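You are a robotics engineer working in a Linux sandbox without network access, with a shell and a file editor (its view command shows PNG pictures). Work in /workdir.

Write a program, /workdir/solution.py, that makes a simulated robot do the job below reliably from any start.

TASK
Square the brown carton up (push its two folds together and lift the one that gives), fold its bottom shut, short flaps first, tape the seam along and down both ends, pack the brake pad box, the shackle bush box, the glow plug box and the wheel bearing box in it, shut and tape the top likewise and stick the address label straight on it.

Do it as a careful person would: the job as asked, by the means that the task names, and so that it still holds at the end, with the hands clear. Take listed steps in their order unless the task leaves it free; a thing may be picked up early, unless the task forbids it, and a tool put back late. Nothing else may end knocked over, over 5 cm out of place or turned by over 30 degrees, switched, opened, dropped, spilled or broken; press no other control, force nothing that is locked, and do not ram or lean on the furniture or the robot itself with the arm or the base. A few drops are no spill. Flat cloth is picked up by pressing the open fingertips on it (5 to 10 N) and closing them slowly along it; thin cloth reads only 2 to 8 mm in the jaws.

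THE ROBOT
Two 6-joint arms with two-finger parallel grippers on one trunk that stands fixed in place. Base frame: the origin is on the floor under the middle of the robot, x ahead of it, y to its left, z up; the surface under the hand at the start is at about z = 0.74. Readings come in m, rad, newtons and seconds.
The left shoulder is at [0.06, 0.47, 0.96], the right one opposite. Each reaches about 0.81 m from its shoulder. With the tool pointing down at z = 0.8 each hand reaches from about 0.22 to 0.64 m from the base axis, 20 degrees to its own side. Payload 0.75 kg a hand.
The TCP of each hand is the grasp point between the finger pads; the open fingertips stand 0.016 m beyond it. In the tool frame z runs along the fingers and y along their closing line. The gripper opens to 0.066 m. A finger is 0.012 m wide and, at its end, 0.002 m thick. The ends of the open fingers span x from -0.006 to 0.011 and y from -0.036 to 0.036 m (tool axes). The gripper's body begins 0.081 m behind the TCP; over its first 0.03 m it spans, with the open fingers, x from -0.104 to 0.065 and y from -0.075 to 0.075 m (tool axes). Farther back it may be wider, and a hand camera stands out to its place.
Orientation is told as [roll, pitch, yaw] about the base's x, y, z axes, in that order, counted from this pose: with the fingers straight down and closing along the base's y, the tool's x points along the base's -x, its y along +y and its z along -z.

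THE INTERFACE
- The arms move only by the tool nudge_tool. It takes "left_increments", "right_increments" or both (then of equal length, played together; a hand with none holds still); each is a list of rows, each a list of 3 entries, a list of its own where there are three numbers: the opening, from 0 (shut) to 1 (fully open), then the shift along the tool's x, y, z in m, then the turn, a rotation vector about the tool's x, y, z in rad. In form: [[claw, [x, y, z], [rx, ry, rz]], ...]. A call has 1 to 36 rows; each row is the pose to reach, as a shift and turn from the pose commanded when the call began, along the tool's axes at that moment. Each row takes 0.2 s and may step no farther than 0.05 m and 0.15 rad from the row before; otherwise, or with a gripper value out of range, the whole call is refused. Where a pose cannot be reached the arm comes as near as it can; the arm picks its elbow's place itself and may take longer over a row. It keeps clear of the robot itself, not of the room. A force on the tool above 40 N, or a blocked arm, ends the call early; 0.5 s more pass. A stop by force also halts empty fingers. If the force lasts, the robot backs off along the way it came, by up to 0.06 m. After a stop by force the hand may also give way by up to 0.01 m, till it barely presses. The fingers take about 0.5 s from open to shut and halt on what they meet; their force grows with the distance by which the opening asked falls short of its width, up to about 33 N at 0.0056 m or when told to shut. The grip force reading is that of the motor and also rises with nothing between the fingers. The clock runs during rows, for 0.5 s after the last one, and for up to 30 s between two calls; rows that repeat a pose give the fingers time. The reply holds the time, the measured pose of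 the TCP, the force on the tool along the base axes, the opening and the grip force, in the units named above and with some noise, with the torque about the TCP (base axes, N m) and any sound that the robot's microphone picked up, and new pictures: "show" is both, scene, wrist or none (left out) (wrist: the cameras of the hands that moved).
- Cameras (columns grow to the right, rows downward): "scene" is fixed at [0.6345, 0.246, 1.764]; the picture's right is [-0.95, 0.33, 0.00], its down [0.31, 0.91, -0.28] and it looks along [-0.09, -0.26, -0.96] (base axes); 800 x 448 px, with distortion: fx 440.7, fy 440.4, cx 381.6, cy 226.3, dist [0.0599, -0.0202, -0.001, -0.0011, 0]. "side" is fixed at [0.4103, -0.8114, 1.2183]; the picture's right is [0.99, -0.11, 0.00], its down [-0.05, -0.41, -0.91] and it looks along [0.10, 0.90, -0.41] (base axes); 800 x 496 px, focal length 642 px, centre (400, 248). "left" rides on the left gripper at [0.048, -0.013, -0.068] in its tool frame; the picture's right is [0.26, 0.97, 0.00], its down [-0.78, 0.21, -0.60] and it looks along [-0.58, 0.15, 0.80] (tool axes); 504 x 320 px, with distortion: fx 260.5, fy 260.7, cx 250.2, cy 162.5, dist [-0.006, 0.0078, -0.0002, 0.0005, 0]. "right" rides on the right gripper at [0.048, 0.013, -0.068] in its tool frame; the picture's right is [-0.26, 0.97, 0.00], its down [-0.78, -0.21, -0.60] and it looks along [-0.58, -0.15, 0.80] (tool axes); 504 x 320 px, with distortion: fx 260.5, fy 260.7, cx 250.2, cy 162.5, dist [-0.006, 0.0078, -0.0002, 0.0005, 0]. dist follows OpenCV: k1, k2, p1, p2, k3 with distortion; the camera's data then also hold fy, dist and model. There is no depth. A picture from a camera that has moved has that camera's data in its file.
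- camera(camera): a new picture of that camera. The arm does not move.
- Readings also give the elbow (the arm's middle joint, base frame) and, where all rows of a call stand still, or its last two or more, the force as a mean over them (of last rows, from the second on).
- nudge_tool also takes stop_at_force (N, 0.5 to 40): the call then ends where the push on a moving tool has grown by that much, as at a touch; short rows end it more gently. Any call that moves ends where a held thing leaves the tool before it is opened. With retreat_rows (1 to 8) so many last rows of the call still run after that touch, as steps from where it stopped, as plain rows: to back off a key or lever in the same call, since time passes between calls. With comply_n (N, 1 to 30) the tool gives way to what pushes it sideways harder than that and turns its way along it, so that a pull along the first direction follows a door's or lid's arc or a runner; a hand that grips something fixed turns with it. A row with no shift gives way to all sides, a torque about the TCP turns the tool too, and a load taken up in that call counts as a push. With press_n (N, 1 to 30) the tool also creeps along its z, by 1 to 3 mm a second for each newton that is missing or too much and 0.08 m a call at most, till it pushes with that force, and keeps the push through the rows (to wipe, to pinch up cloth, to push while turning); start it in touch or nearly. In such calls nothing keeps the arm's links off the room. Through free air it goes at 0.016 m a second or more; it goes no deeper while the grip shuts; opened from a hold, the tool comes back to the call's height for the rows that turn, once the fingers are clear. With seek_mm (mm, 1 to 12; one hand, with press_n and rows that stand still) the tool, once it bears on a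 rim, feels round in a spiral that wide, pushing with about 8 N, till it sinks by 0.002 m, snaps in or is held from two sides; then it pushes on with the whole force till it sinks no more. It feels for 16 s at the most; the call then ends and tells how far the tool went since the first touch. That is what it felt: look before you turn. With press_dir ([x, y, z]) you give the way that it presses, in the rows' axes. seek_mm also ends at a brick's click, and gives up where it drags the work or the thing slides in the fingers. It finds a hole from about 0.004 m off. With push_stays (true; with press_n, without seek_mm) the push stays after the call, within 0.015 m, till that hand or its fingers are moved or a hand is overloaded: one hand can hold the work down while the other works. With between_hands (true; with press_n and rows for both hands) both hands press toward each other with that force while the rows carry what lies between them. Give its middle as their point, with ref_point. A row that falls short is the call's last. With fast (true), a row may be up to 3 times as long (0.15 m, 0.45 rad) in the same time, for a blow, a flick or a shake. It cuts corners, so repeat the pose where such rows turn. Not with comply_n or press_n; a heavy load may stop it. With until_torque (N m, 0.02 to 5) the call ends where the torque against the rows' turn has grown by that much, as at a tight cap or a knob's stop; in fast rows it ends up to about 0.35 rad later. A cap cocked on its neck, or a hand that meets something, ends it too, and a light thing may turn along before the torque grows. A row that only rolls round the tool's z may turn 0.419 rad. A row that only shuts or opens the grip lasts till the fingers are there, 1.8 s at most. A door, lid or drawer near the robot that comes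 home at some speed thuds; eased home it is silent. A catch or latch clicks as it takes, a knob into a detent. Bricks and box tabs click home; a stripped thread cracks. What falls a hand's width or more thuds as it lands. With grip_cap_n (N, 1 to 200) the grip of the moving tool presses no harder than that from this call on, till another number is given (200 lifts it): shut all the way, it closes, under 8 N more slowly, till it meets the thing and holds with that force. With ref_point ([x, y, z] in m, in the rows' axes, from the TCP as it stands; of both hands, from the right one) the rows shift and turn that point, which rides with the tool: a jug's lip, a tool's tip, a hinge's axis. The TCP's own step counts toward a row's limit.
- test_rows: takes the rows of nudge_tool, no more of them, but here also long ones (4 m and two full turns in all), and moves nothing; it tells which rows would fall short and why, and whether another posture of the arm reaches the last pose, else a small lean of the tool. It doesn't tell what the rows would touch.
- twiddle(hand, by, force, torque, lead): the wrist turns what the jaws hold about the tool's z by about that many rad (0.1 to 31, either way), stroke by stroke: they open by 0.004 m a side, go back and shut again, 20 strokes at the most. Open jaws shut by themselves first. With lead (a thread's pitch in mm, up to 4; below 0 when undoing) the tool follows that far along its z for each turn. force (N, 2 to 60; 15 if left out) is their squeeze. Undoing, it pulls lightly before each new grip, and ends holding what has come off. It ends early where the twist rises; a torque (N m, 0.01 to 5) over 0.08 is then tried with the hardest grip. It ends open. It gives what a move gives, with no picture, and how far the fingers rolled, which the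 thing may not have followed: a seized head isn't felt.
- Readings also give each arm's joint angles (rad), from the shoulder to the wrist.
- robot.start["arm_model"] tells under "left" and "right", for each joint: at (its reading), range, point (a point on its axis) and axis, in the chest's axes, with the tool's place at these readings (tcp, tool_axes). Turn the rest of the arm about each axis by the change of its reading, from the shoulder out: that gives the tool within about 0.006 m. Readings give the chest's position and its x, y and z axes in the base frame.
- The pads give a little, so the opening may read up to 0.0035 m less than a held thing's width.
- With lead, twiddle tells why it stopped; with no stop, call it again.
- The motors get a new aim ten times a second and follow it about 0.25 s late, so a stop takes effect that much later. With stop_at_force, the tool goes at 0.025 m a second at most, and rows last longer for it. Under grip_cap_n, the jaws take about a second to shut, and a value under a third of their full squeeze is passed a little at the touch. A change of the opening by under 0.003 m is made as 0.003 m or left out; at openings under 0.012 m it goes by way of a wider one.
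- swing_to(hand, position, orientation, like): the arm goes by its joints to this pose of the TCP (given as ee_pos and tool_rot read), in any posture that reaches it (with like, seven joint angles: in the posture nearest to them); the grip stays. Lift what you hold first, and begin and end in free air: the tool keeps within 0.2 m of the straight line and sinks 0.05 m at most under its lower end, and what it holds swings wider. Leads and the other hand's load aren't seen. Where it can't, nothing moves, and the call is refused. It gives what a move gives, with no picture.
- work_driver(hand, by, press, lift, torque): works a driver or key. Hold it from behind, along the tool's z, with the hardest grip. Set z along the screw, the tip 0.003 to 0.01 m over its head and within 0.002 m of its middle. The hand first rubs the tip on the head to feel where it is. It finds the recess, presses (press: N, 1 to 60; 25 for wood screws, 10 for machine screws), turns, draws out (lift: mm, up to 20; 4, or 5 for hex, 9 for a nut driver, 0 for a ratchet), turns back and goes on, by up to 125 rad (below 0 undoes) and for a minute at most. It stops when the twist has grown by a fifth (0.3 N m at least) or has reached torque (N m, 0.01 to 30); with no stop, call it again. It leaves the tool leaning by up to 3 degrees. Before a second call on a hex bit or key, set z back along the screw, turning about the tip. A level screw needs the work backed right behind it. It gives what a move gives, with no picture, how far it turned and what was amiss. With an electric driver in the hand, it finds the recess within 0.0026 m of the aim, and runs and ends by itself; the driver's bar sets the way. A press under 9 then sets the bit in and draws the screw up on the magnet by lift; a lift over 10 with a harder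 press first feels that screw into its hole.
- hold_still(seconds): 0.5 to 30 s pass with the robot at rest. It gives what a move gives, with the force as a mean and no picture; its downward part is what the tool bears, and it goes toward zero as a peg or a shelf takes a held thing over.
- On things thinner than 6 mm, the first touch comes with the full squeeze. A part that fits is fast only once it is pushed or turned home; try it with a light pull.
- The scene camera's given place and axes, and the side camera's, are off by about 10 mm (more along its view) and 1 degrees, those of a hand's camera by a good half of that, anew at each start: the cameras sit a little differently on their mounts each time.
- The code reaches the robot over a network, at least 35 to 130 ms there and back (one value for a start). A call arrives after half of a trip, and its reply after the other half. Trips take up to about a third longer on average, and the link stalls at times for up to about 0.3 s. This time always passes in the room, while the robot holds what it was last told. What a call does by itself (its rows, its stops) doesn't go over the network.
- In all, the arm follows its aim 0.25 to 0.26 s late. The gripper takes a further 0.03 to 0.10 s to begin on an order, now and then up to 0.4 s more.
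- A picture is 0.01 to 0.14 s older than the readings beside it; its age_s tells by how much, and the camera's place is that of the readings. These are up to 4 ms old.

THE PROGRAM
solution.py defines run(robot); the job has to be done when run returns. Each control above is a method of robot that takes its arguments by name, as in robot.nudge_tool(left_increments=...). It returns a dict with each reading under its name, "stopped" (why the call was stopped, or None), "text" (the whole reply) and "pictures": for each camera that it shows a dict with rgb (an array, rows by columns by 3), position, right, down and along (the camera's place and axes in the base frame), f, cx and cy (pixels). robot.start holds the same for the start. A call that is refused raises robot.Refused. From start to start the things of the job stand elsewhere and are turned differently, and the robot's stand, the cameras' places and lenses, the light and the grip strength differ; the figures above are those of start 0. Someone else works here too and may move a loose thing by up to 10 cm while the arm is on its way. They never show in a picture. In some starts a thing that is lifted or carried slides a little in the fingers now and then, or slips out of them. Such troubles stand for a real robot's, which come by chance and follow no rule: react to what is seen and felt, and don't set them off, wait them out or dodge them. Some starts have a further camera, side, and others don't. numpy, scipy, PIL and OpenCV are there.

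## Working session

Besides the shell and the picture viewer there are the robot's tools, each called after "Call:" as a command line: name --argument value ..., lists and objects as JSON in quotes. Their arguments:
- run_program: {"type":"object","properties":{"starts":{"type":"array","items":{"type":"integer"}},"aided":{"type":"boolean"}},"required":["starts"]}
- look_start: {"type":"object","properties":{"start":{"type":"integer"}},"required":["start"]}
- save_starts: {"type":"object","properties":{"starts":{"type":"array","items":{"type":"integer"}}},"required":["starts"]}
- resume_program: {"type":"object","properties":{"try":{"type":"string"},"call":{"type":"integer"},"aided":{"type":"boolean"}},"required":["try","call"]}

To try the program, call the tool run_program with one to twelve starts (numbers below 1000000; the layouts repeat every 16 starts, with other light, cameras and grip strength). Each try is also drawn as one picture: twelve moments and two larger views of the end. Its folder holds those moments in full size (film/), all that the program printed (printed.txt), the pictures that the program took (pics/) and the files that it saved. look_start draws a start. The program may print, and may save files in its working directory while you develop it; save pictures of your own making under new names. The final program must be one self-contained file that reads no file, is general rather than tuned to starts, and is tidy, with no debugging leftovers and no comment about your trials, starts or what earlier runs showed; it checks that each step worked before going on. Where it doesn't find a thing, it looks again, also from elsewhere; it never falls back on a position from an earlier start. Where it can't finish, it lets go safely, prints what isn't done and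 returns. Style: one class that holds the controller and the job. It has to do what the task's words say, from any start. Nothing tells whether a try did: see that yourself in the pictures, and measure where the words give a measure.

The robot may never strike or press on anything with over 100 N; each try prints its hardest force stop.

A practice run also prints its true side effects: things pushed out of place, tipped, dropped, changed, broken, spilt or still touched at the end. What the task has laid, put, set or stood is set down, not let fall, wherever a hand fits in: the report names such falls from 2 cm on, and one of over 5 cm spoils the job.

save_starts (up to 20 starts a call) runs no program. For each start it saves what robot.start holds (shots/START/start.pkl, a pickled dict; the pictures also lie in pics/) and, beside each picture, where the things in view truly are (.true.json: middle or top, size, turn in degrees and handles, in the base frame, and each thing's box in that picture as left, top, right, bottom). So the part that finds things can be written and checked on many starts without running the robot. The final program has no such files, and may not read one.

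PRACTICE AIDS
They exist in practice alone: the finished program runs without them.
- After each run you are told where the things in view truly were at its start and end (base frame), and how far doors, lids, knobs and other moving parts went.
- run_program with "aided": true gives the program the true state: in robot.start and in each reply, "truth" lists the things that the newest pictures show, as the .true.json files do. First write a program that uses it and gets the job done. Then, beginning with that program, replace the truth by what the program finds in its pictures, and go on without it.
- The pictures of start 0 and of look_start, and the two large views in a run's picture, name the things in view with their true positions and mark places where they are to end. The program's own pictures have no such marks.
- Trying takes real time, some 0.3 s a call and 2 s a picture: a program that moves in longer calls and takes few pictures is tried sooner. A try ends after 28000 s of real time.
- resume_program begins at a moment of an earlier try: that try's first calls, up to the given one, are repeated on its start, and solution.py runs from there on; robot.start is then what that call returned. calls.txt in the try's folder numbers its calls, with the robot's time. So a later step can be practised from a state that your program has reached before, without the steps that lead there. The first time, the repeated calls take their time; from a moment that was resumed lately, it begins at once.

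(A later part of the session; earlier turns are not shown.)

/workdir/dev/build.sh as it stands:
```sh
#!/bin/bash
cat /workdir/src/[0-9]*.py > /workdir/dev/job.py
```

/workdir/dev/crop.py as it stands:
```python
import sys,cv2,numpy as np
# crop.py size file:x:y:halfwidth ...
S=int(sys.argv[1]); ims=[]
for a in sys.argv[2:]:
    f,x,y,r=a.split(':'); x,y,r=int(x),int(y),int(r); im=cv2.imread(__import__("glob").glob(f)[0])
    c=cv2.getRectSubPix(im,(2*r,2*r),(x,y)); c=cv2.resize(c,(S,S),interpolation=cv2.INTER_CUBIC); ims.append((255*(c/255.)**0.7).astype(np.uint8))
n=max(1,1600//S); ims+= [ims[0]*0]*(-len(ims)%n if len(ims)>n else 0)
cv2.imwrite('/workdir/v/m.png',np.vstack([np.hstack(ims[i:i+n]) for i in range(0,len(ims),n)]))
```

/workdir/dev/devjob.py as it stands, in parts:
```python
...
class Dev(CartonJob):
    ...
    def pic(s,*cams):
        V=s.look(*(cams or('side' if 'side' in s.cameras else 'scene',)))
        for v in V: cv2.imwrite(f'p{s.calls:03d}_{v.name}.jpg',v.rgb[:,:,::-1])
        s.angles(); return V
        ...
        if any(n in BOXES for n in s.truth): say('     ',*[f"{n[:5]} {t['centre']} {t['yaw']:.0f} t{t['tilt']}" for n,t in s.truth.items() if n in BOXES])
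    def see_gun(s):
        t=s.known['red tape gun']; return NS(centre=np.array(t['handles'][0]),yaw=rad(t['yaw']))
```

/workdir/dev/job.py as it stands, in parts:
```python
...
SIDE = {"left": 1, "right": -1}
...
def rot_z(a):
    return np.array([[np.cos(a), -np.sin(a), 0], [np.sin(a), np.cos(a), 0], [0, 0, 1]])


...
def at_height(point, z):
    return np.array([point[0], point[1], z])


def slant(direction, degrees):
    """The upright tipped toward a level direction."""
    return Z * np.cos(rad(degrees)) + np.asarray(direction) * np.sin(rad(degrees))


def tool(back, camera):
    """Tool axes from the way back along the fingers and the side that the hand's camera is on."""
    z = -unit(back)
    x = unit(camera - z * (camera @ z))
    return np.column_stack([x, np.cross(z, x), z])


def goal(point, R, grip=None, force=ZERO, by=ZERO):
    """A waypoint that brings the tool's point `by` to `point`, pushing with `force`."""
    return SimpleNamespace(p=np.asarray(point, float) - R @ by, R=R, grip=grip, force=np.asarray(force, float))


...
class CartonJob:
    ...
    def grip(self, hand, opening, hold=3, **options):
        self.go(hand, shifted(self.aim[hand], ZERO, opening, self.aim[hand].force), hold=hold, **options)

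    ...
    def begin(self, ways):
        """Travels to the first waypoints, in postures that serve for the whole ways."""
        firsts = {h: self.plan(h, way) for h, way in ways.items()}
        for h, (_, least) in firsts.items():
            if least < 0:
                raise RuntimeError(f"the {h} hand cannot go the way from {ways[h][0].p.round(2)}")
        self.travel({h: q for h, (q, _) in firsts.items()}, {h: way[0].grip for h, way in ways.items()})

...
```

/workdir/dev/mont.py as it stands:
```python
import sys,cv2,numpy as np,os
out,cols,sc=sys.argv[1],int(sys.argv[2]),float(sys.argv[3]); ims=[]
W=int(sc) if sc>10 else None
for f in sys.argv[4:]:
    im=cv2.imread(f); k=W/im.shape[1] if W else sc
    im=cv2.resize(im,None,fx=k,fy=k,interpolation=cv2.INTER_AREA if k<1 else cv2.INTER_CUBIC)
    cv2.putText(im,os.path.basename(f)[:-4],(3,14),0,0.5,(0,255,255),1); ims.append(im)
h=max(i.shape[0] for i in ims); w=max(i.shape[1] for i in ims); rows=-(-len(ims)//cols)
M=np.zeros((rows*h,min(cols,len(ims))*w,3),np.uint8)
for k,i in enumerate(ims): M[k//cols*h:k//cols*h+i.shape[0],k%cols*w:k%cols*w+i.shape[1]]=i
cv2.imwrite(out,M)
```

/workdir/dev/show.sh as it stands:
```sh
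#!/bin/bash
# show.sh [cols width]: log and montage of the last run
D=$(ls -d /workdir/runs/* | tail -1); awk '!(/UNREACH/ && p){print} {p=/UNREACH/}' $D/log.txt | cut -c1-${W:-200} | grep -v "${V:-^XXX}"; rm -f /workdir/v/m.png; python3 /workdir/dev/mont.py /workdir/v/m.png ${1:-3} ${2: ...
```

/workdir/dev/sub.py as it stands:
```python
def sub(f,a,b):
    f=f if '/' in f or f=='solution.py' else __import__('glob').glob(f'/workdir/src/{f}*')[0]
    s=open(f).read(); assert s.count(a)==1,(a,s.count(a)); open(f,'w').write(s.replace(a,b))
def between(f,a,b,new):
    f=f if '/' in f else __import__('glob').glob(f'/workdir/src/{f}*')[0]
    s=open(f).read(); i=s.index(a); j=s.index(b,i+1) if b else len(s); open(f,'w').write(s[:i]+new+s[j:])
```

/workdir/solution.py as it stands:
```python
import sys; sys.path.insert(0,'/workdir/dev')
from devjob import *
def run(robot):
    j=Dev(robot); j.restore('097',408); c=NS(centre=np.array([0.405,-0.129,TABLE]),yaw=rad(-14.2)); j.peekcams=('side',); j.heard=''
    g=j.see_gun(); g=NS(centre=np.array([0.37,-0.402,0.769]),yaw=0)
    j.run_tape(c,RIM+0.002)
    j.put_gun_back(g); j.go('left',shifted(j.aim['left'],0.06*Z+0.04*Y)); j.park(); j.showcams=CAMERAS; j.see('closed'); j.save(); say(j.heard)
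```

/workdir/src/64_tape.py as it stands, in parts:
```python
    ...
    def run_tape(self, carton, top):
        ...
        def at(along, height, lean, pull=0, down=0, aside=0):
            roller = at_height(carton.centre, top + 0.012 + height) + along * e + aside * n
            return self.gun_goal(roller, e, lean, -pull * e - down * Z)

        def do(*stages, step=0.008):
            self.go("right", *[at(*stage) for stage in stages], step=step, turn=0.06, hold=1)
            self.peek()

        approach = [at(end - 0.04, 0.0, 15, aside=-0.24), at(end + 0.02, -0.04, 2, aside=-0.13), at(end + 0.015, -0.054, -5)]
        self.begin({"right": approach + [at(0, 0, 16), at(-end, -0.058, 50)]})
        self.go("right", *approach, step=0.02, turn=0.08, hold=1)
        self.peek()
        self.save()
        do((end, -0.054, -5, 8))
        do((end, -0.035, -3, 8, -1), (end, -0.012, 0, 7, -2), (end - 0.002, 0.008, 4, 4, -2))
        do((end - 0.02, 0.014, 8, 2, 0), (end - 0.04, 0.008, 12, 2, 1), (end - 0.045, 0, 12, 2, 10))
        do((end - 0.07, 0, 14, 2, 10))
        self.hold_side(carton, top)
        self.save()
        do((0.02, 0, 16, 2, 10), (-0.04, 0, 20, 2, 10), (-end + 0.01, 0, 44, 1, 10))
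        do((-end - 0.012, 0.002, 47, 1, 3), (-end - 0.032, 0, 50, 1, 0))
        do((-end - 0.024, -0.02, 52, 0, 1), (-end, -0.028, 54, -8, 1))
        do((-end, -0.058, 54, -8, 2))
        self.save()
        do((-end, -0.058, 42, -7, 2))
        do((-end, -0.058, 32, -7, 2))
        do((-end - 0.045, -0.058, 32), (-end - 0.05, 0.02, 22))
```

View /workdir/v/m.png

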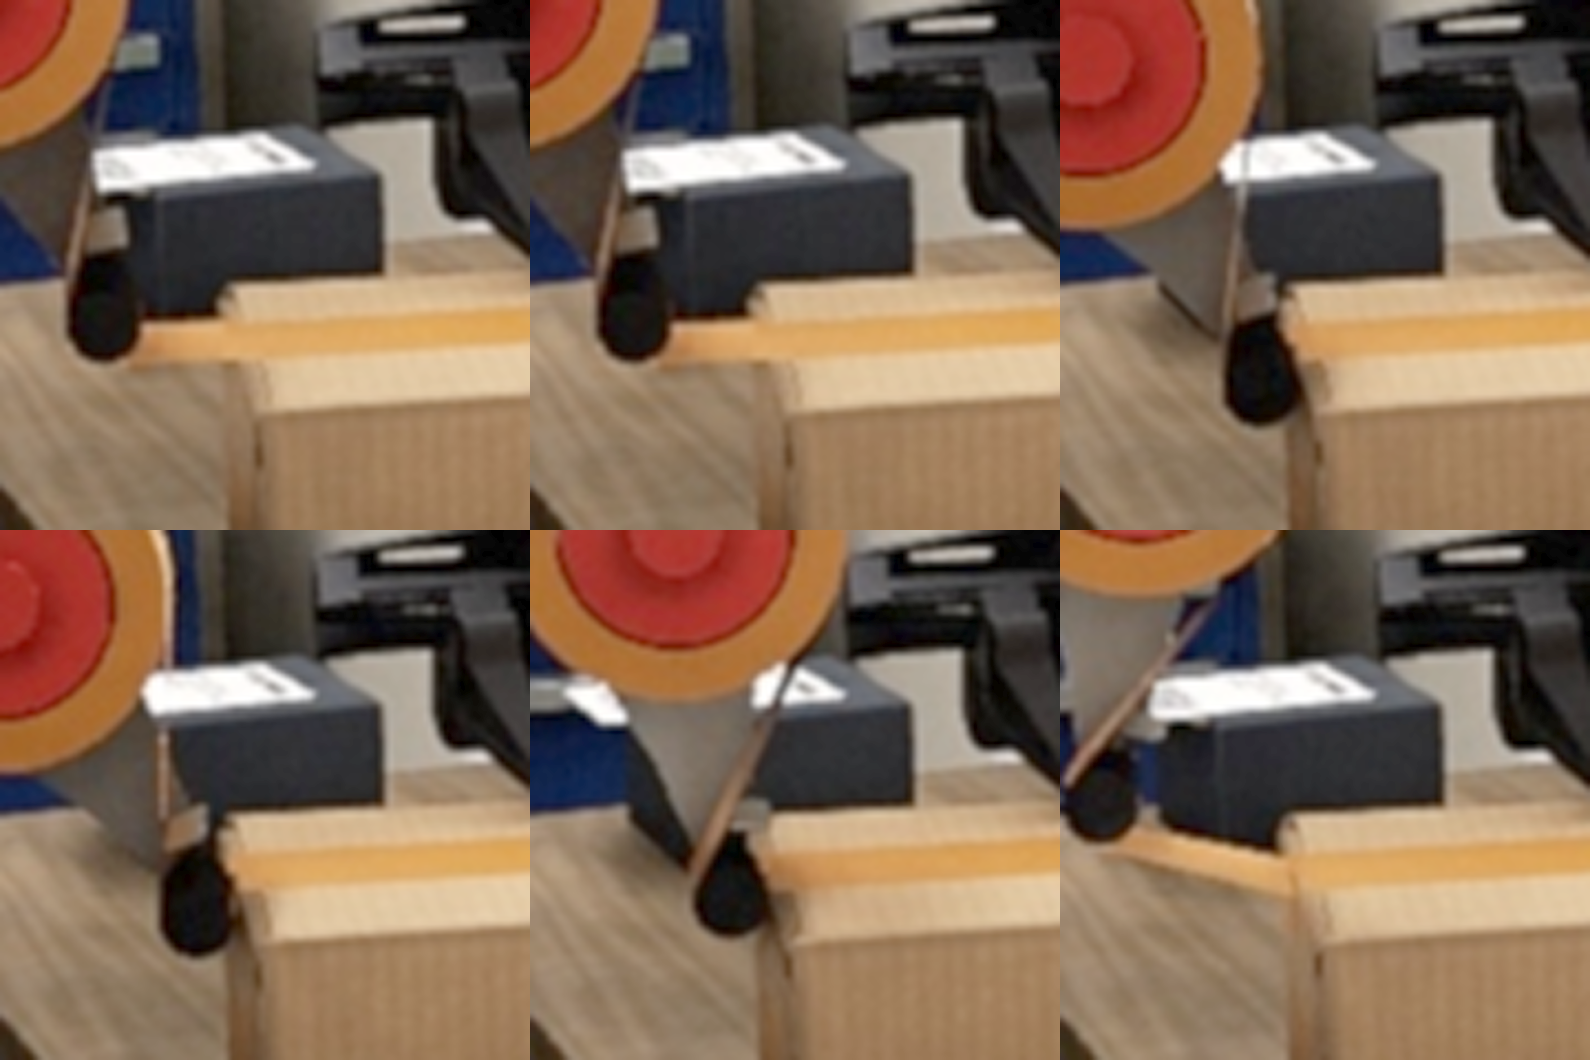

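```bash
cd /workdir; python3 - <<'E'
import sys; sys.path.insert(0,'dev')
from sub import *
sub('64',"do((-end - 0.024, -0.02, 52, 0, 1), (-end, -0.028, 54, -8, 1))","do((-end - 0.022, -0.028, 51, 0, 1), (-end - 0.008, -0.038, 52, 0, 1), (-end, -0.04, 52, -7, 1))")
sub('64',"do((-end, -0.058, 54, -8, 2))","do((-end, -0.062, 52, -7, 2))")
s=open('src/64_tape.py').read().replace('-0.058, 4','-0.062, 4').replace('-0.058, 3','-0.062, 3'); open('src/64_tape.py','w').write(s)
s=open('src/64_tape.py').read(); a=s.index("        approach = [at("); b=s.index("        do((0.02, 0, 16")
open('/tmp/64_full.py','w').write(s); open('src/64_tape.py','w').write(s[:a]+s[b:])
E
sed -i "s/j.restore('097',408)/j.restore('098',424)/" solution.py; bash dev/build.sh; cp /tmp/64_full.py src/64_tape.py; python3 dev/dry.py
```

```text
dry ok 47
```

Call:
resume_program --try "098_start12" --call 424 --aided true

```text
start 12: the program ran to its end; ended at 874 s after 28 calls; force stops 0; side effects: none; picture: runs/099_start12/film.png
truly, at the start (base frame, m): brown carton middle [0.455, -0.025, 0.742], turned -90.0 degrees; brake pad box middle [0.33, 0.177, 0.759], turned -94.0 degrees; brown carton inside top [0.41, -0.025, 0.818], turned -90.0 degrees; shackle bush box middle [0.678, 0.224, 0.76], turned 68.0 degrees; glow plug box middle [0.415, 0.177, 0.752], turned -91.0 degrees; wheel bearing box middle [0.542, 0.268, 0.751], turned 94.0 degrees; address label middle [0.39, 0.317, 0.815], turned -90.0 degrees; brown carton front bottom flap middle [0.366, -0.025, 0.742], turned to 0.0 degrees (shut 90.0, open 0.0); brown carton left bottom flap middle [0.37, 0.01, 0.748], turned to 0.0 degrees (shut 90.0, open 0.0); brown carton back bottom flap middle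 [0.366, -0.175, 0.751], turned to 0.0 degrees (shut 90.0, open 0.0); brown carton left wall middle [0.455, 0.01, 0.748], turned to 2.0 degrees (shut 90.0, open 0.0); brown carton back wall middle [0.455, -0.175, 0.751], turned to 178.0 degrees (shut 90.0, open 0.0); brown carton right bottom flap middle [0.37, -0.21, 0.744], turned to -0.0 degrees (shut 90.0, open 0.0); brown carton right wall middle [0.455, -0.21, 0.744], turned to 2.0 degrees (shut 90.0, open 0.0); brown carton left top flap middle [0.54, 0.01, 0.748], turned to 0.0 degrees (shut 90.0, open 0.0); brown carton front top flap middle [0.544, -0.025, 0.742], turned to 0.0 degrees (shut 90.0, open 0.0)
truly, at the end (base frame, m): brown carton middle [0.384, -0.204, 0.792], turned 166.0 degrees; address label middle [0.39, 0.317, 0.815], turned -90.0 degrees; seventeen millimetre socket middle [0.317, -0.479, 0.76], turned -90.0 degrees; fifteen millimetre socket middle [0.317, -0.535, 0.76], turned -90.0 degrees; label feeder middle [0.416, 0.317, 0.777], turned -90.0 degrees; red tape gun middle [0.467, -0.391, 0.769], turned -3.0 degrees; nineteen millimetre socket middle [0.317, -0.591, 0.761], turned -90.0 degrees; brown carton back top flap middle [0.409, -0.091, 0.843], turned to 90.3 degrees (shut 90.0, open 0.0); brown carton front top flap middle [0.393, -0.167, 0.843], turned to 90.2 degrees (shut 90.0, open 0.0); brown carton back wall middle [0.418, -0.054, 0.792], turned to 91.3 degrees (shut 90.0, open 0.0); brown carton right top flap middle [0.33, -0.11, 0.839], turned to 90.0 degrees (shut 90.0, open 0.0); thirteen millimetre socket middle [0.317, -0.647, 0.759], turned -90.0 degrees; call-out tray middle [0.502, -0.627, 0.76], turned -90.0 degrees; brown carton left top flap middle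 [0.472, -0.148, 0.839], turned to 90.0 degrees (shut 90.0, open 0.0); brown carton right wall middle [0.293, -0.102, 0.792], turned to 88.7 degrees (shut 90.0, open 0.0); twenty-two millimetre socket middle [0.317, -0.703, 0.762], turned -90.0 degrees
truly, parts that move: brown carton front bottom flap turns from 90 (shut) to 0 (open) degrees: 0 at the start, 0 to 90 on the way, 90 at the end; brown carton left bottom flap turns from 90 (shut) to 0 (open) degrees: 0 at the start, 0 to 89.7 on the way, 89.7 at the end; brown carton back bottom flap turns from 90 (shut) to 0 (open) degrees: 0 at the start, 0 to 0 on the way, 0 at the end; brown carton left wall turns from 90 (shut) to 0 (open) degrees: 2 at the start, 2 to 88.7 on the way, 88.7 at the end; brown carton back wall turns from 90 (shut) to 0 (open) degrees: 178 at the start, 91.3 to 178 on the way, 91.3 at the end; brown carton right bottom flap turns from 90 (shut) to 0 (open) degrees: -0 at the start, -0 to -0 on the way, -0 at the end; brown carton right wall turns from 90 (shut) to 0 (open) degrees: 2 at the start, 2 to 88.7 on the way, 88.7 at the end; brown carton left top flap turns from 90 (shut) to 0 (open) degrees: 0 at the start, 0 to 90.3 on the way, 90 at the end
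```

```bash
cd /workdir; V="park\|brake\|take_gun\|put_gun\|carton \[" W=130 bash dev/show.sh 4 480 | tail -38
```

```text
426 t832 run_tape r:[0.178,-0.066,1.021] e[-3,-2,-7] F[2,-3,4] o0.022
     roller [ 0.294 -0.112  0.855] gz [-0.28 -0.96 -0.  ] lean 46 in tool [0.142 0.02  0.149] d 49.7 gx.y -0.066 hp [-0.01   0.003
428 t834 run_tape r:[0.121,-0.048,1.016] e[-3,2,1] F[1,-6,-4] o0.022
     roller [ 0.247 -0.091  0.857] gz [-0.23 -0.97  0.  ] lean 49 in tool [0.14  0.034 0.148] d 50.1 gx.y 0.012 hp [-0.01  -0.001 
430 t837 run_tape r:[0.152,-0.054,0.969] e[1,2,-1] F[-8,6,-4] o0.022 heard: rip
     roller [ 0.276 -0.098  0.81 ] gz [-0.22 -0.98  0.02] lean 48 in tool [0.137 0.049 0.147] d 50.7 gx.y 0.086 hp [-0.01  -0.004 
432 t839 run_tape r:[0.153,-0.058,0.948] e[3,-2,0] F[-6,2,2] o0.023 heard: rip, snap, rip
     roller [ 0.275 -0.102  0.786] gz [-0.23 -0.97  0.02] lean 47 in tool [0.137 0.052 0.147] d 50.7 gx.y 0.104 hp [-0.009 -0.005 
SAVED 433
434 t841 run_tape r:[0.181,-0.064,0.968] e[4,-1,-2] F[-7,5,-6] o0.023 heard: snap
     roller [ 0.275 -0.103  0.787] gz [-0.21 -0.98  0.03] lean 38 in tool [0.138 0.054 0.146] d 50.3 gx.y 0.112 hp [-0.009 -0.005 
436 t843 run_tape r:[0.209,-0.07,0.988] e[1,1,1] F[-7,2,-6] o0.023
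     roller [ 0.27  -0.099  0.791] gz [-0.22 -0.98  0.02] lean 27 in tool [0.138 0.056 0.145] d 49.9 gx.y 0.118 hp [-0.01  -0.004 
438 t847 run_tape r:[0.192,-0.067,1.078] e[-1,1,-2] F[0,2,-9] o0.023
     roller [ 0.216 -0.085  0.872] gz [-0.23 -0.97  0.  ] lean 16 in tool [0.137 0.053 0.148] d 50.7 gx.y 0.108 hp [-0.009 -0.005 
446 t867 run l:[0.425,-0.02,0.917] e[2,-2,1] F[8,-6,-2] o0.000
SAVED 452
heard: rip, rip, rip, rip, rip, ripheard: ripheard: rip, snap, ripheard: snap
```

View /workdir/v/m.png

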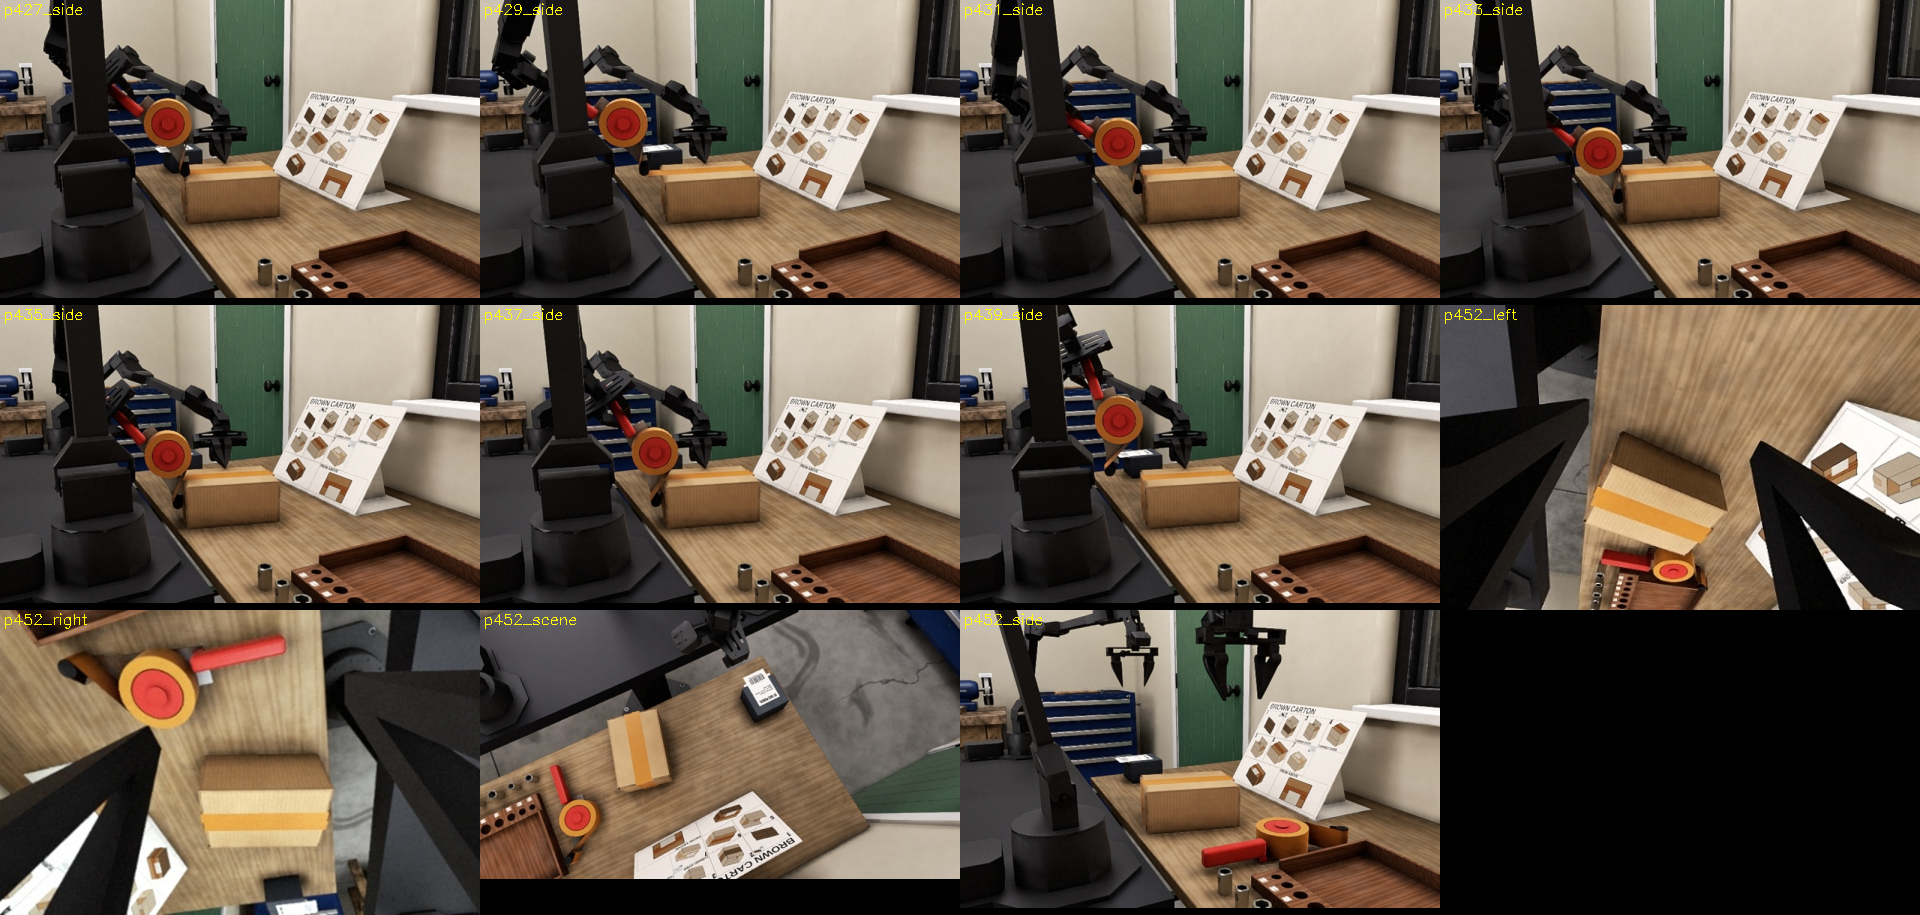

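```bash
cd /workdir; python3 - <<'E'
import sys; sys.path.insert(0,'dev')
from sub import *
sub('64',"do((-end - 0.022, -0.028, 51, 0, 1), (-end - 0.008, -0.038, 52, 0, 1), (-end, -0.04, 52, -7, 1))","do((-end - 0.022, -0.024, 55, 0, 1), (-end - 0.008, -0.033, 58, 0, 1), (-end, -0.034, 58, -7, 1))")
sub('64',"do((-end, -0.062, 52, -7, 2))","do((-end, -0.062, 58, -7, 2))")
s=open('src/64_tape.py').read(); a=s.index("        approach = [at("); b=s.index("        do((0.02, 0, 16")
open('/tmp/64_full.py','w').write(s); open('src/64_tape.py','w').write(s[:a]+s[b:])
sub('dev/devjob.py',"    def see_gun(s):","""    def aim_camera(s,h,target,back,dist,camera):
        R=tool(back,camera); w=goal(target,R,1,by=np.array([0.048,-0.013*SIDE[h],-0.068])+dist*np.array([-0.58,0.15*SIDE[h],0.80]))
        s.begin({h:[w]}); s.grip(h,1,hold=1); s.pic(h)
    def see_gun(s):""")
open('solution.py','a').write('''    e,n,_=rot_z(c.yaw).T; t=at_height(c.centre,0.83)
    j.aim_camera('right',t+0.11*e,slant(e,10)-0.25*n,0.22,e)
    j.aim_camera('right',t+0.02*Z,slant(n,-30),0.25,n)
    j.aim_camera('right',t-0.11*e,slant(-e,25),0.21,-e+0.3*n)
''')
E
bash dev/build.sh; cp /tmp/64_full.py src/64_tape.py; python3 dev/dry.py
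```

```text
Traceback (most recent call last):
  File "/workdir/dev/dry.py", line 46, in <module>
    runpy.run_path('/workdir/solution.py')['run'](f); print('dry ok',round(f.t))
    ~~~~~~~~~~~~~~~~~~~~~~~~~~~~~~~~~~~~~~~~~~~~~^^^
  File "/workdir/solution.py", line 9, in run
    j.aim_camera('right',t+0.11*e,slant(e,10)-0.25*n,0.22,e)
    ~~~~~~~~~~~~^^^^^^^^^^^^^^^^^^^^^^^^^^^^^^^^^^^^^^^^^^^^
  File "/workdir/dev/devjob.py", line 92, in aim_camera
    s.begin({h:[w]}); s.grip(h,1,hold=1); s.pic(h)
    ~~~~~~~^^^^^^^^^
  File "/workdir/dev/job.py", line 501, in begin
    raise RuntimeError(f"the {h} hand cannot go the way from {ways[h][0].p.round(2)}")
RuntimeError: the right hand cannot go the way from [ 0.59 -0.22  0.92]
```

```bash
cd /workdir; python3 - <<'E'
import sys; sys.path.insert(0,'dev')
from sub import *
s=open('solution.py').read().replace("slant(e,10)-0.25*n,0.22,e)","slant(e,-5)-0.1*n,0.2,e-0.35*n)"); open('solution.py','w').write(s)
E
python3 dev/dry.py
```

```text
dry ok 67
```

Call:
resume_program --try "099_start12" --call 424 --aided true

```text
start 12: the program ran to its end; ended at 895 s after 38 calls; force stops 0; side effects: none; picture: runs/100_start12/film.png
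truly, at the start (base frame, m): brown carton middle [0.455, -0.025, 0.742], turned -90.0 degrees; brake pad box middle [0.33, 0.177, 0.759], turned -94.0 degrees; brown carton inside top [0.41, -0.025, 0.818], turned -90.0 degrees; shackle bush box middle [0.678, 0.224, 0.76], turned 68.0 degrees; glow plug box middle [0.415, 0.177, 0.752], turned -91.0 degrees; wheel bearing box middle [0.542, 0.268, 0.751], turned 94.0 degrees; address label middle [0.39, 0.317, 0.815], turned -90.0 degrees; brown carton front bottom flap middle [0.366, -0.025, 0.742], turned to 0.0 degrees (shut 90.0, open 0.0); brown carton left bottom flap middle [0.37, 0.01, 0.748], turned to 0.0 degrees (shut 90.0, open 0.0); brown carton back bottom flap middle [0.366, -0.175, 0.751], turned to 0.0 degrees (shut 90.0, open 0.0); brown carton left wall middle [0.455, 0.01, 0.748], turned to 2.0 degrees (shut 90.0, open 0.0); brown carton back wall middle [0.455, -0.175, 0.751], turned to 178.0 degrees (shut 90.0, open 0.0); brown carton right bottom flap middle [0.37, -0.21, 0.744], turned to -0.0 degrees (shut 90.0, open 0.0); brown carton right wall middle [0.455, -0.21, 0.744], turned to 2.0 degrees (shut 90.0, open 0.0); brown carton left top flap middle [0.54, 0.01, 0.748], turned to 0.0 degrees (shut 90.0, open 0.0); brown carton front top flap middle [0.544, -0.025, 0.742], turned to 0.0 degrees (shut 90.0, open 0.0)
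truly, at the end (base frame, m): brown carton middle [0.384, -0.204, 0.792], turned 166.0 degrees; address label middle [0.39, 0.317, 0.815], turned -90.0 degrees; brown carton right wall middle [0.293, -0.102, 0.792], turned to 88.7 degrees (shut 90.0, open 0.0); brown carton right top flap middle [0.33, -0.11, 0.839], turned to 90.0 degrees (shut 90.0, open 0.0); brown carton back top flap middle [0.409, -0.091, 0.843], turned to 90.3 degrees (shut 90.0, open 0.0); brown carton front top flap middle [0.393, -0.167, 0.843], turned to 90.2 degrees (shut 90.0, open 0.0); brown carton back wall middle [0.418, -0.054, 0.792], turned to 91.3 degrees (shut 90.0, open 0.0); brown carton front bottom flap middle [0.393, -0.167, 0.742], turned to 90.0 degrees (shut 90.0, open 0.0); brown carton left top flap middle [0.472, -0.148, 0.839], turned to 90.0 degrees (shut 90.0, open 0.0); brown carton left wall middle [0.51, -0.157, 0.792], turned to 88.7 degrees (shut 90.0, open 0.0); label feeder middle [0.416, 0.317, 0.777], turned -90.0 degrees
truly, parts that move: brown carton front bottom flap turns from 90 (shut) to 0 (open) degrees: 0 at the start, 0 to 90 on the way, 90 at the end; brown carton left bottom flap turns from 90 (shut) to 0 (open) degrees: 0 at the start, 0 to 89.7 on the way, 89.7 at the end; brown carton back bottom flap turns from 90 (shut) to 0 (open) degrees: 0 at the start, 0 to 0 on the way, 0 at the end; brown carton left wall turns from 90 (shut) to 0 (open) degrees: 2 at the start, 2 to 88.7 on the way, 88.7 at the end; brown carton back wall turns from 90 (shut) to 0 (open) degrees: 178 at the start, 91.3 to 178 on the way, 91.3 at the end; brown carton right bottom flap turns from 90 (shut) to 0 (open) degrees: -0 at the start, -0 to -0 on the way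, -0 at the end; brown carton right wall turns from 90 (shut) to 0 (open) degrees: 2 at the start, 2 to 88.7 on the way, 88.7 at the end; brown carton left top flap turns from 90 (shut) to 0 (open) degrees: 0 at the start, 0 to 90.2 on the way, 90 at the end
```

```bash
cd /workdir; V="park\|brake\|take_gun\|put_gun\|carton \[" W=130 bash dev/show.sh 4 480 | tail -38; D=$(ls -d runs/* | tail -1); python3 dev/mont.py v/m.png 2 900 $(ls $D/p*_right.jpg)
```

```text
426 t832 run_tape r:[0.179,-0.067,1.021] e[-2,-3,-7] F[2,-4,4] o0.022
     roller [ 0.293 -0.113  0.855] gz [-0.28 -0.96  0.  ] lean 46 in tool [0.142 0.02  0.149] d 49.7 gx.y -0.066 hp [-0.011  0.003
428 t834 run_tape r:[0.121,-0.048,1.015] e[-3,2,0] F[2,-5,-4] o0.022
     roller [ 0.248 -0.091  0.858] gz [-0.23 -0.97 -0.  ] lean 49 in tool [0.14  0.034 0.148] d 50.2 gx.y 0.011 hp [-0.01  -0.001 
430 t837 run_tape r:[0.134,-0.051,0.961] e[-1,1,0] F[-10,4,-4] o0.022 heard: rip
     roller [ 0.277 -0.1    0.82 ] gz [-0.23 -0.97  0.02] lean 56 in tool [0.139 0.043 0.146] d 49.8 gx.y 0.059 hp [-0.011 -0.003 
432 t839 run_tape r:[0.136,-0.053,0.932] e[0,-1,-1] F[-8,1,1] o0.022 heard: rip, snap, rip
     roller [ 0.275 -0.102  0.788] gz [-0.23 -0.97  0.02] lean 54 in tool [0.139 0.048 0.145] d 49.8 gx.y 0.083 hp [-0.011 -0.004 
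SAVED 433
434 t842 run_tape r:[0.179,-0.064,0.968] e[2,-1,-2] F[-8,5,-6] o0.023 heard: snap
     roller [ 0.274 -0.104  0.788] gz [-0.22 -0.97  0.04] lean 38 in tool [0.14  0.051 0.144] d 49.6 gx.y 0.092 hp [-0.01  -0.003 
436 t844 run_tape r:[0.21,-0.07,0.988] e[1,1,1] F[-7,2,-5] o0.023
     roller [ 0.269 -0.1    0.792] gz [-0.22 -0.98  0.02] lean 27 in tool [0.137 0.058 0.144] d 50.1 gx.y 0.126 hp [-0.01  -0.005 
438 t848 run_tape r:[0.192,-0.066,1.078] e[-1,1,-1] F[-1,1,-8] o0.023
     roller [ 0.212 -0.088  0.873] gz [-0.22 -0.97  0.02] lean 16 in tool [0.14  0.056 0.144] d 49.7 gx.y 0.117 hp [-0.009 -0.005 
446 t868 run l:[0.425,-0.02,0.917] e[2,-2,1] F[7,-5,-2] o0.000
SAVED 452
heard: rip, rip, rip, rip, rip, ripheard: ripheard: rip, snap, ripheard: snap
453 t877 aim_camera r:[0.545,-0.215,0.92] e[-4,-1,-2] F[-8,-3,0] o0.066
454 t878 aim_camera r:[0.546,-0.215,0.92] e[-3,0,-2] F[-5,-4,0] o0.066
457 t888 aim_camera r:[0.434,-0.117,1.012] e[0,1,-1] F[7,5,1] o0.066
458 t889 aim_camera r:[0.433,-0.117,1.012] e[0,1,-1] F[6,4,2] o0.066
460 t894 aim_camera r:[0.209,-0.039,0.891] e[-1,-1,-3] F[0,0,2] o0.066
461 t895 aim_camera r:[0.21,-0.039,0.89] e[-1,-1,-3] F[0,0,1] o0.066
```

View /workdir/v/m.png

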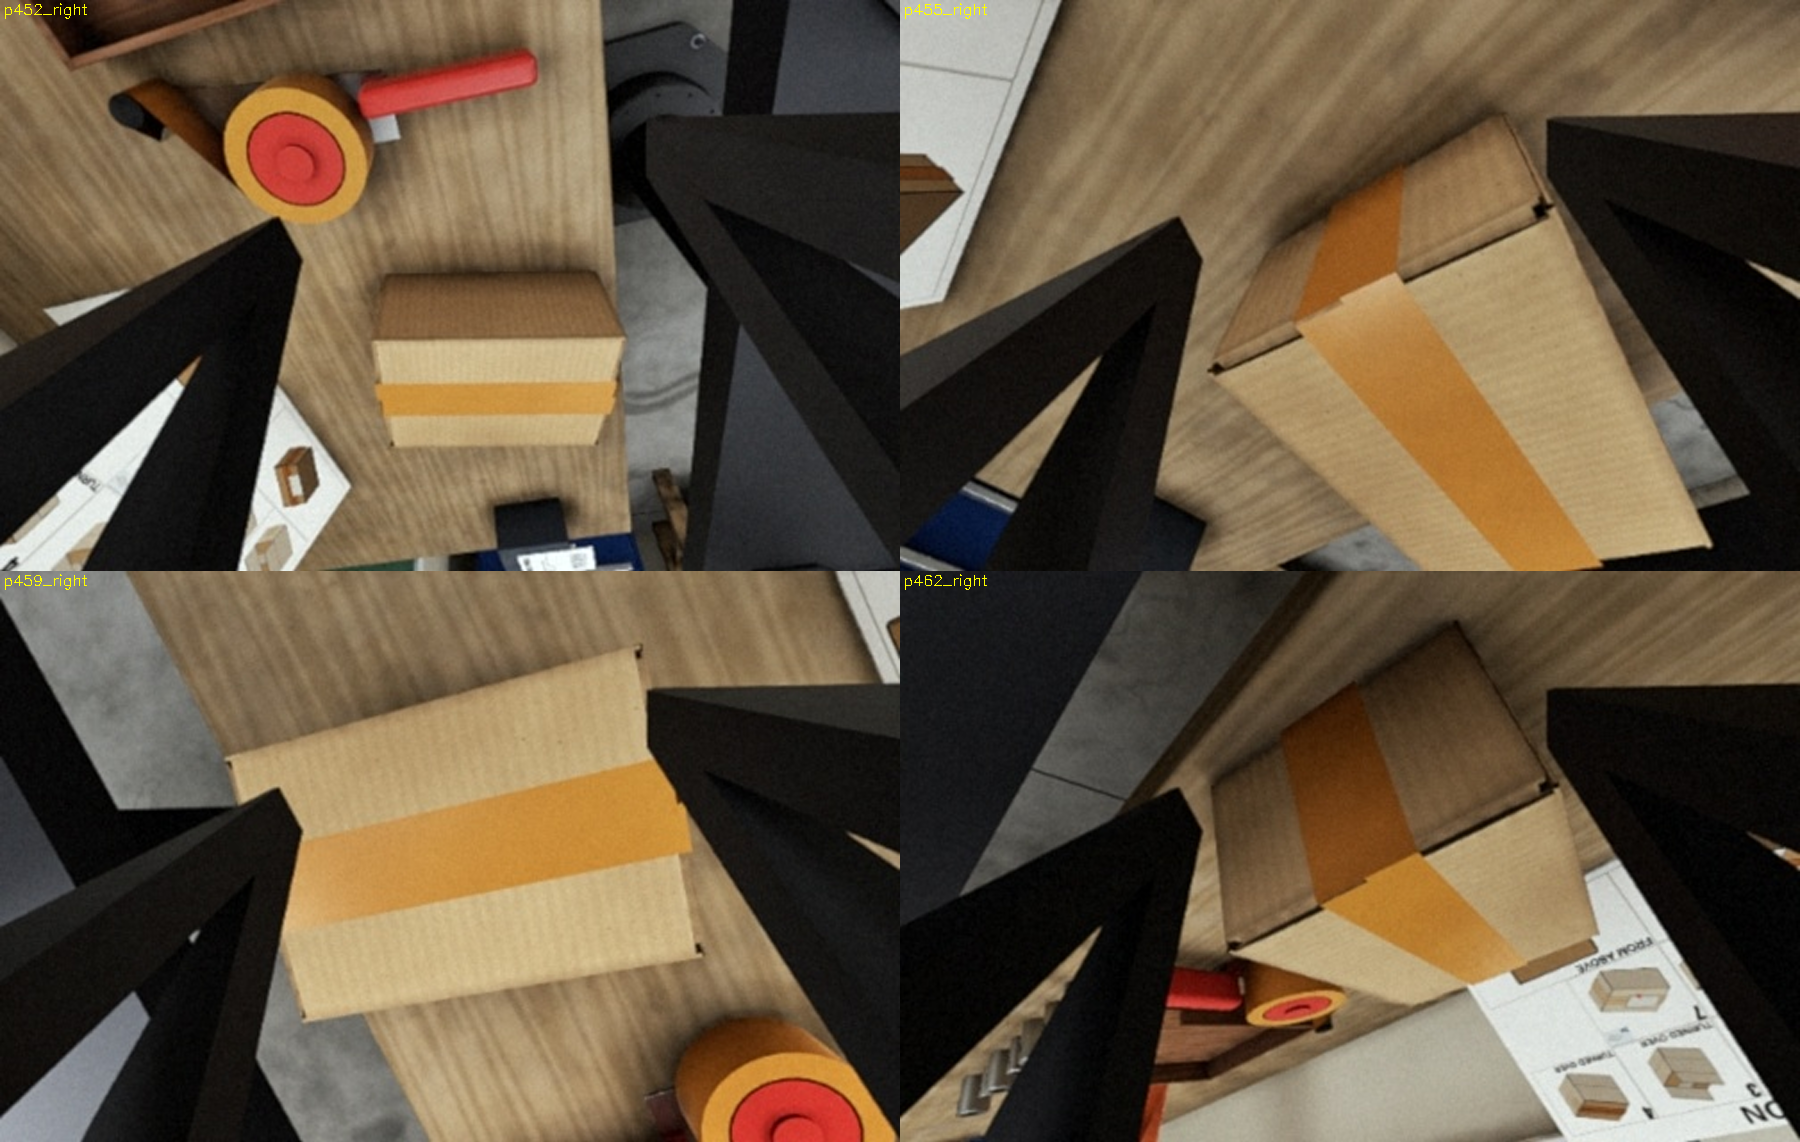

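```bash
cd /workdir; python3 - <<'E'
import sys; sys.path.insert(0,'dev')
from sub import *
s=open('src/64_tape.py').read(); a=s.index("        approach = [at("); b=s.index("        do((0.02, 0, 16")
open('/tmp/64_full.py','w').write(s); t=s[:a]+s[b:]
t=t.replace("        do((-end, -0.062, 58, -7, 2))","        for z in np.arange(-0.038,-0.067,-0.004): do((-end,z,58,-7,2))\n        return")
open('src/64_tape.py','w').write(t)
s=open('solution.py').read(); s=s[:s.index("    j.put_gun_back")].replace("peekcams=('side',)","peekcams=('side','right')"); open('solution.py','w').write(s)
E
bash dev/build.sh; cp /tmp/64_full.py src/64_tape.py; python3 dev/dry.py
```

```text
dry ok 21
```

Call:
resume_program --try "100_start12" --call 424 --aided true

```text
start 12: the program ran to its end; ended at 848 s after 34 calls; force stops 0; side effects: tape gun is still touched; carton back top is still touched; picture: runs/101_start12/film.png
truly, at the start (base frame, m): brown carton middle [0.455, -0.025, 0.742], turned -90.0 degrees; brake pad box middle [0.33, 0.177, 0.759], turned -94.0 degrees; brown carton inside top [0.41, -0.025, 0.818], turned -90.0 degrees; shackle bush box middle [0.678, 0.224, 0.76], turned 68.0 degrees; glow plug box middle [0.415, 0.177, 0.752], turned -91.0 degrees; wheel bearing box middle [0.542, 0.268, 0.751], turned 94.0 degrees; address label middle [0.39, 0.317, 0.815], turned -90.0 degrees; brown carton front bottom flap middle [0.366, -0.025, 0.742], turned to 0.0 degrees (shut 90.0, open 0.0); brown carton left bottom flap middle [0.37, 0.01, 0.748], turned to 0.0 degrees (shut 90.0, open 0.0); brown carton back bottom flap middle [0.366, -0.175, 0.751], turned to 0.0 degrees (shut 90.0, open 0.0); brown carton left wall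 middle [0.455, 0.01, 0.748], turned to 2.0 degrees (shut 90.0, open 0.0); brown carton back wall middle [0.455, -0.175, 0.751], turned to 178.0 degrees (shut 90.0, open 0.0); brown carton right bottom flap middle [0.37, -0.21, 0.744], turned to -0.0 degrees (shut 90.0, open 0.0); brown carton right wall middle [0.455, -0.21, 0.744], turned to 2.0 degrees (shut 90.0, open 0.0); brown carton left top flap middle [0.54, 0.01, 0.748], turned to 0.0 degrees (shut 90.0, open 0.0); brown carton front top flap middle [0.544, -0.025, 0.742], turned to 0.0 degrees (shut 90.0, open 0.0)
truly, at the end (base frame, m): brown carton middle [0.384, -0.204, 0.792], turned 166.0 degrees; address label middle [0.39, 0.317, 0.815], turned -90.0 degrees; brown carton back top flap middle [0.409, -0.091, 0.843], turned to 90.3 degrees (shut 90.0, open 0.0); brown carton back wall middle [0.418, -0.054, 0.792], turned to 91.3 degrees (shut 90.0, open 0.0); red tape gun middle [0.195, -0.078, 0.908], turned -14.0 degrees; brown carton left top flap middle [0.472, -0.148, 0.839], turned to 90.1 degrees (shut 90.0, open 0.0); brown carton right top flap middle [0.33, -0.11, 0.839], turned to 90.0 degrees (shut 90.0, open 0.0); brown carton front top flap middle [0.393, -0.167, 0.843], turned to 90.3 degrees (shut 90.0, open 0.0); brown carton left wall middle [0.51, -0.156, 0.792], turned to 88.7 degrees (shut 90.0, open 0.0); brown carton right wall middle [0.293, -0.102, 0.792], turned to 88.7 degrees (shut 90.0, open 0.0); brown carton front bottom flap middle [0.393, -0.167, 0.742], turned to 90.0 degrees (shut 90.0, open 0.0); leaflet middle [0.774, -0.075, 0.873], turned -90.0 degrees; label feeder middle [0.416, 0.317, 0.777], turned -90.0 degrees; seventeen millimetre socket middle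 [0.317, -0.479, 0.76], turned -90.0 degrees
truly, parts that move: brown carton front bottom flap turns from 90 (shut) to 0 (open) degrees: 0 at the start, 0 to 90 on the way, 90 at the end; brown carton left bottom flap turns from 90 (shut) to 0 (open) degrees: 0 at the start, 0 to 0 on the way, 0 at the end; brown carton back bottom flap turns from 90 (shut) to 0 (open) degrees: 0 at the start, 0 to 0 on the way, 0 at the end; brown carton left wall turns from 90 (shut) to 0 (open) degrees: 2 at the start, 2 to 88.7 on the way, 88.7 at the end; brown carton back wall turns from 90 (shut) to 0 (open) degrees: 178 at the start, 91.3 to 178 on the way, 91.3 at the end; brown carton right bottom flap turns from 90 (shut) to 0 (open) degrees: -0 at the start, -0 to -0 on the way, -0 at the end; brown carton right wall turns from 90 (shut) to 0 (open) degrees: 2 at the start, 2 to 88.7 on the way, 88.7 at the end; brown carton left top flap turns from 90 (shut) to 0 (open) degrees: 0 at the start, 0 to 90.2 on the way, 90.1 at the end
```

```bash
cd /workdir; V="park\|brake\|take_gun\|put_gun\|carton \[" W=118 bash dev/show.sh 4 480 | tail -18; D=$(ls -d runs/* | tail -1); python3 dev/crop.py 400 $(for f in $(ls $D/p*_side.jpg | tail -9); do echo $f:305:285:50; done) $(ls runs/100_start12/p462_right.jpg):260:130:90  $(ls $D/p*_right.jpg | tail -1):252:160:160
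```

```text
432 t838 run_tape r:[0.136,-0.051,0.96] e[1,1,0] F[-9,5,-3] o0.022 heard: rip
     roller [ 0.276 -0.101  0.816] gz [-0.23 -0.97  0.03] lean 54 in tool [0.14  0.047 0.145] d 49.7 gx.y 0.076 hp [-0
435 t839 run_tape r:[0.137,-0.052,0.955] e[1,1,-2] F[-8,3,1] o0.022
     roller [ 0.276 -0.099  0.809] gz [-0.23 -0.97  0.02] lean 54 in tool [0.138 0.049 0.147] d 50.4 gx.y 0.085 hp [-0
438 t840 run_tape r:[0.137,-0.052,0.952] e[2,0,-1] F[-8,1,0] o0.022
     roller [ 0.277 -0.099  0.807] gz [-0.22 -0.97  0.02] lean 54 in tool [0.137 0.048 0.147] d 50.5 gx.y 0.083 hp [-0
441 t841 run_tape r:[0.137,-0.052,0.948] e[2,0,-1] F[-7,1,1] o0.022 heard: rip
     roller [ 0.277 -0.099  0.803] gz [-0.22 -0.97  0.02] lean 54 in tool [0.137 0.048 0.147] d 50.6 gx.y 0.083 hp [-0
444 t843 run_tape r:[0.137,-0.052,0.944] e[2,1,-1] F[-6,2,1] o0.022
     roller [ 0.277 -0.101  0.799] gz [-0.22 -0.98  0.03] lean 54 in tool [0.138 0.048 0.147] d 50.5 gx.y 0.083 hp [-0
447 t844 run_tape r:[0.137,-0.052,0.939] e[2,0,-1] F[-7,2,0] o0.022
     roller [ 0.277 -0.102  0.795] gz [-0.23 -0.97  0.03] lean 54 in tool [0.139 0.048 0.146] d 50.0 gx.y 0.081 hp [-0
450 t845 run_tape r:[0.137,-0.052,0.935] e[2,0,-1] F[-9,2,1] o0.022 heard: snap, rip
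     roller [ 0.277 -0.101  0.791] gz [-0.22 -0.98  0.04] lean 54 in tool [0.137 0.048 0.147] d 50.7 gx.y 0.085 hp [-0
453 t846 run_tape r:[0.137,-0.052,0.931] e[2,0,-1] F[-9,3,0] o0.022
     roller [ 0.277 -0.103  0.787] gz [-0.23 -0.97  0.04] lean 54 in tool [0.139 0.048 0.145] d 50.1 gx.y 0.083 hp [-0
456 t848 run_tape r:[0.138,-0.052,0.928] e[2,1,0] F[-9,2,2] o0.022
     roller [ 0.277 -0.1    0.784] gz [-0.22 -0.98  0.03] lean 54 in tool [0.137 0.048 0.147] d 50.6 gx.y 0.083 hp [-0
```

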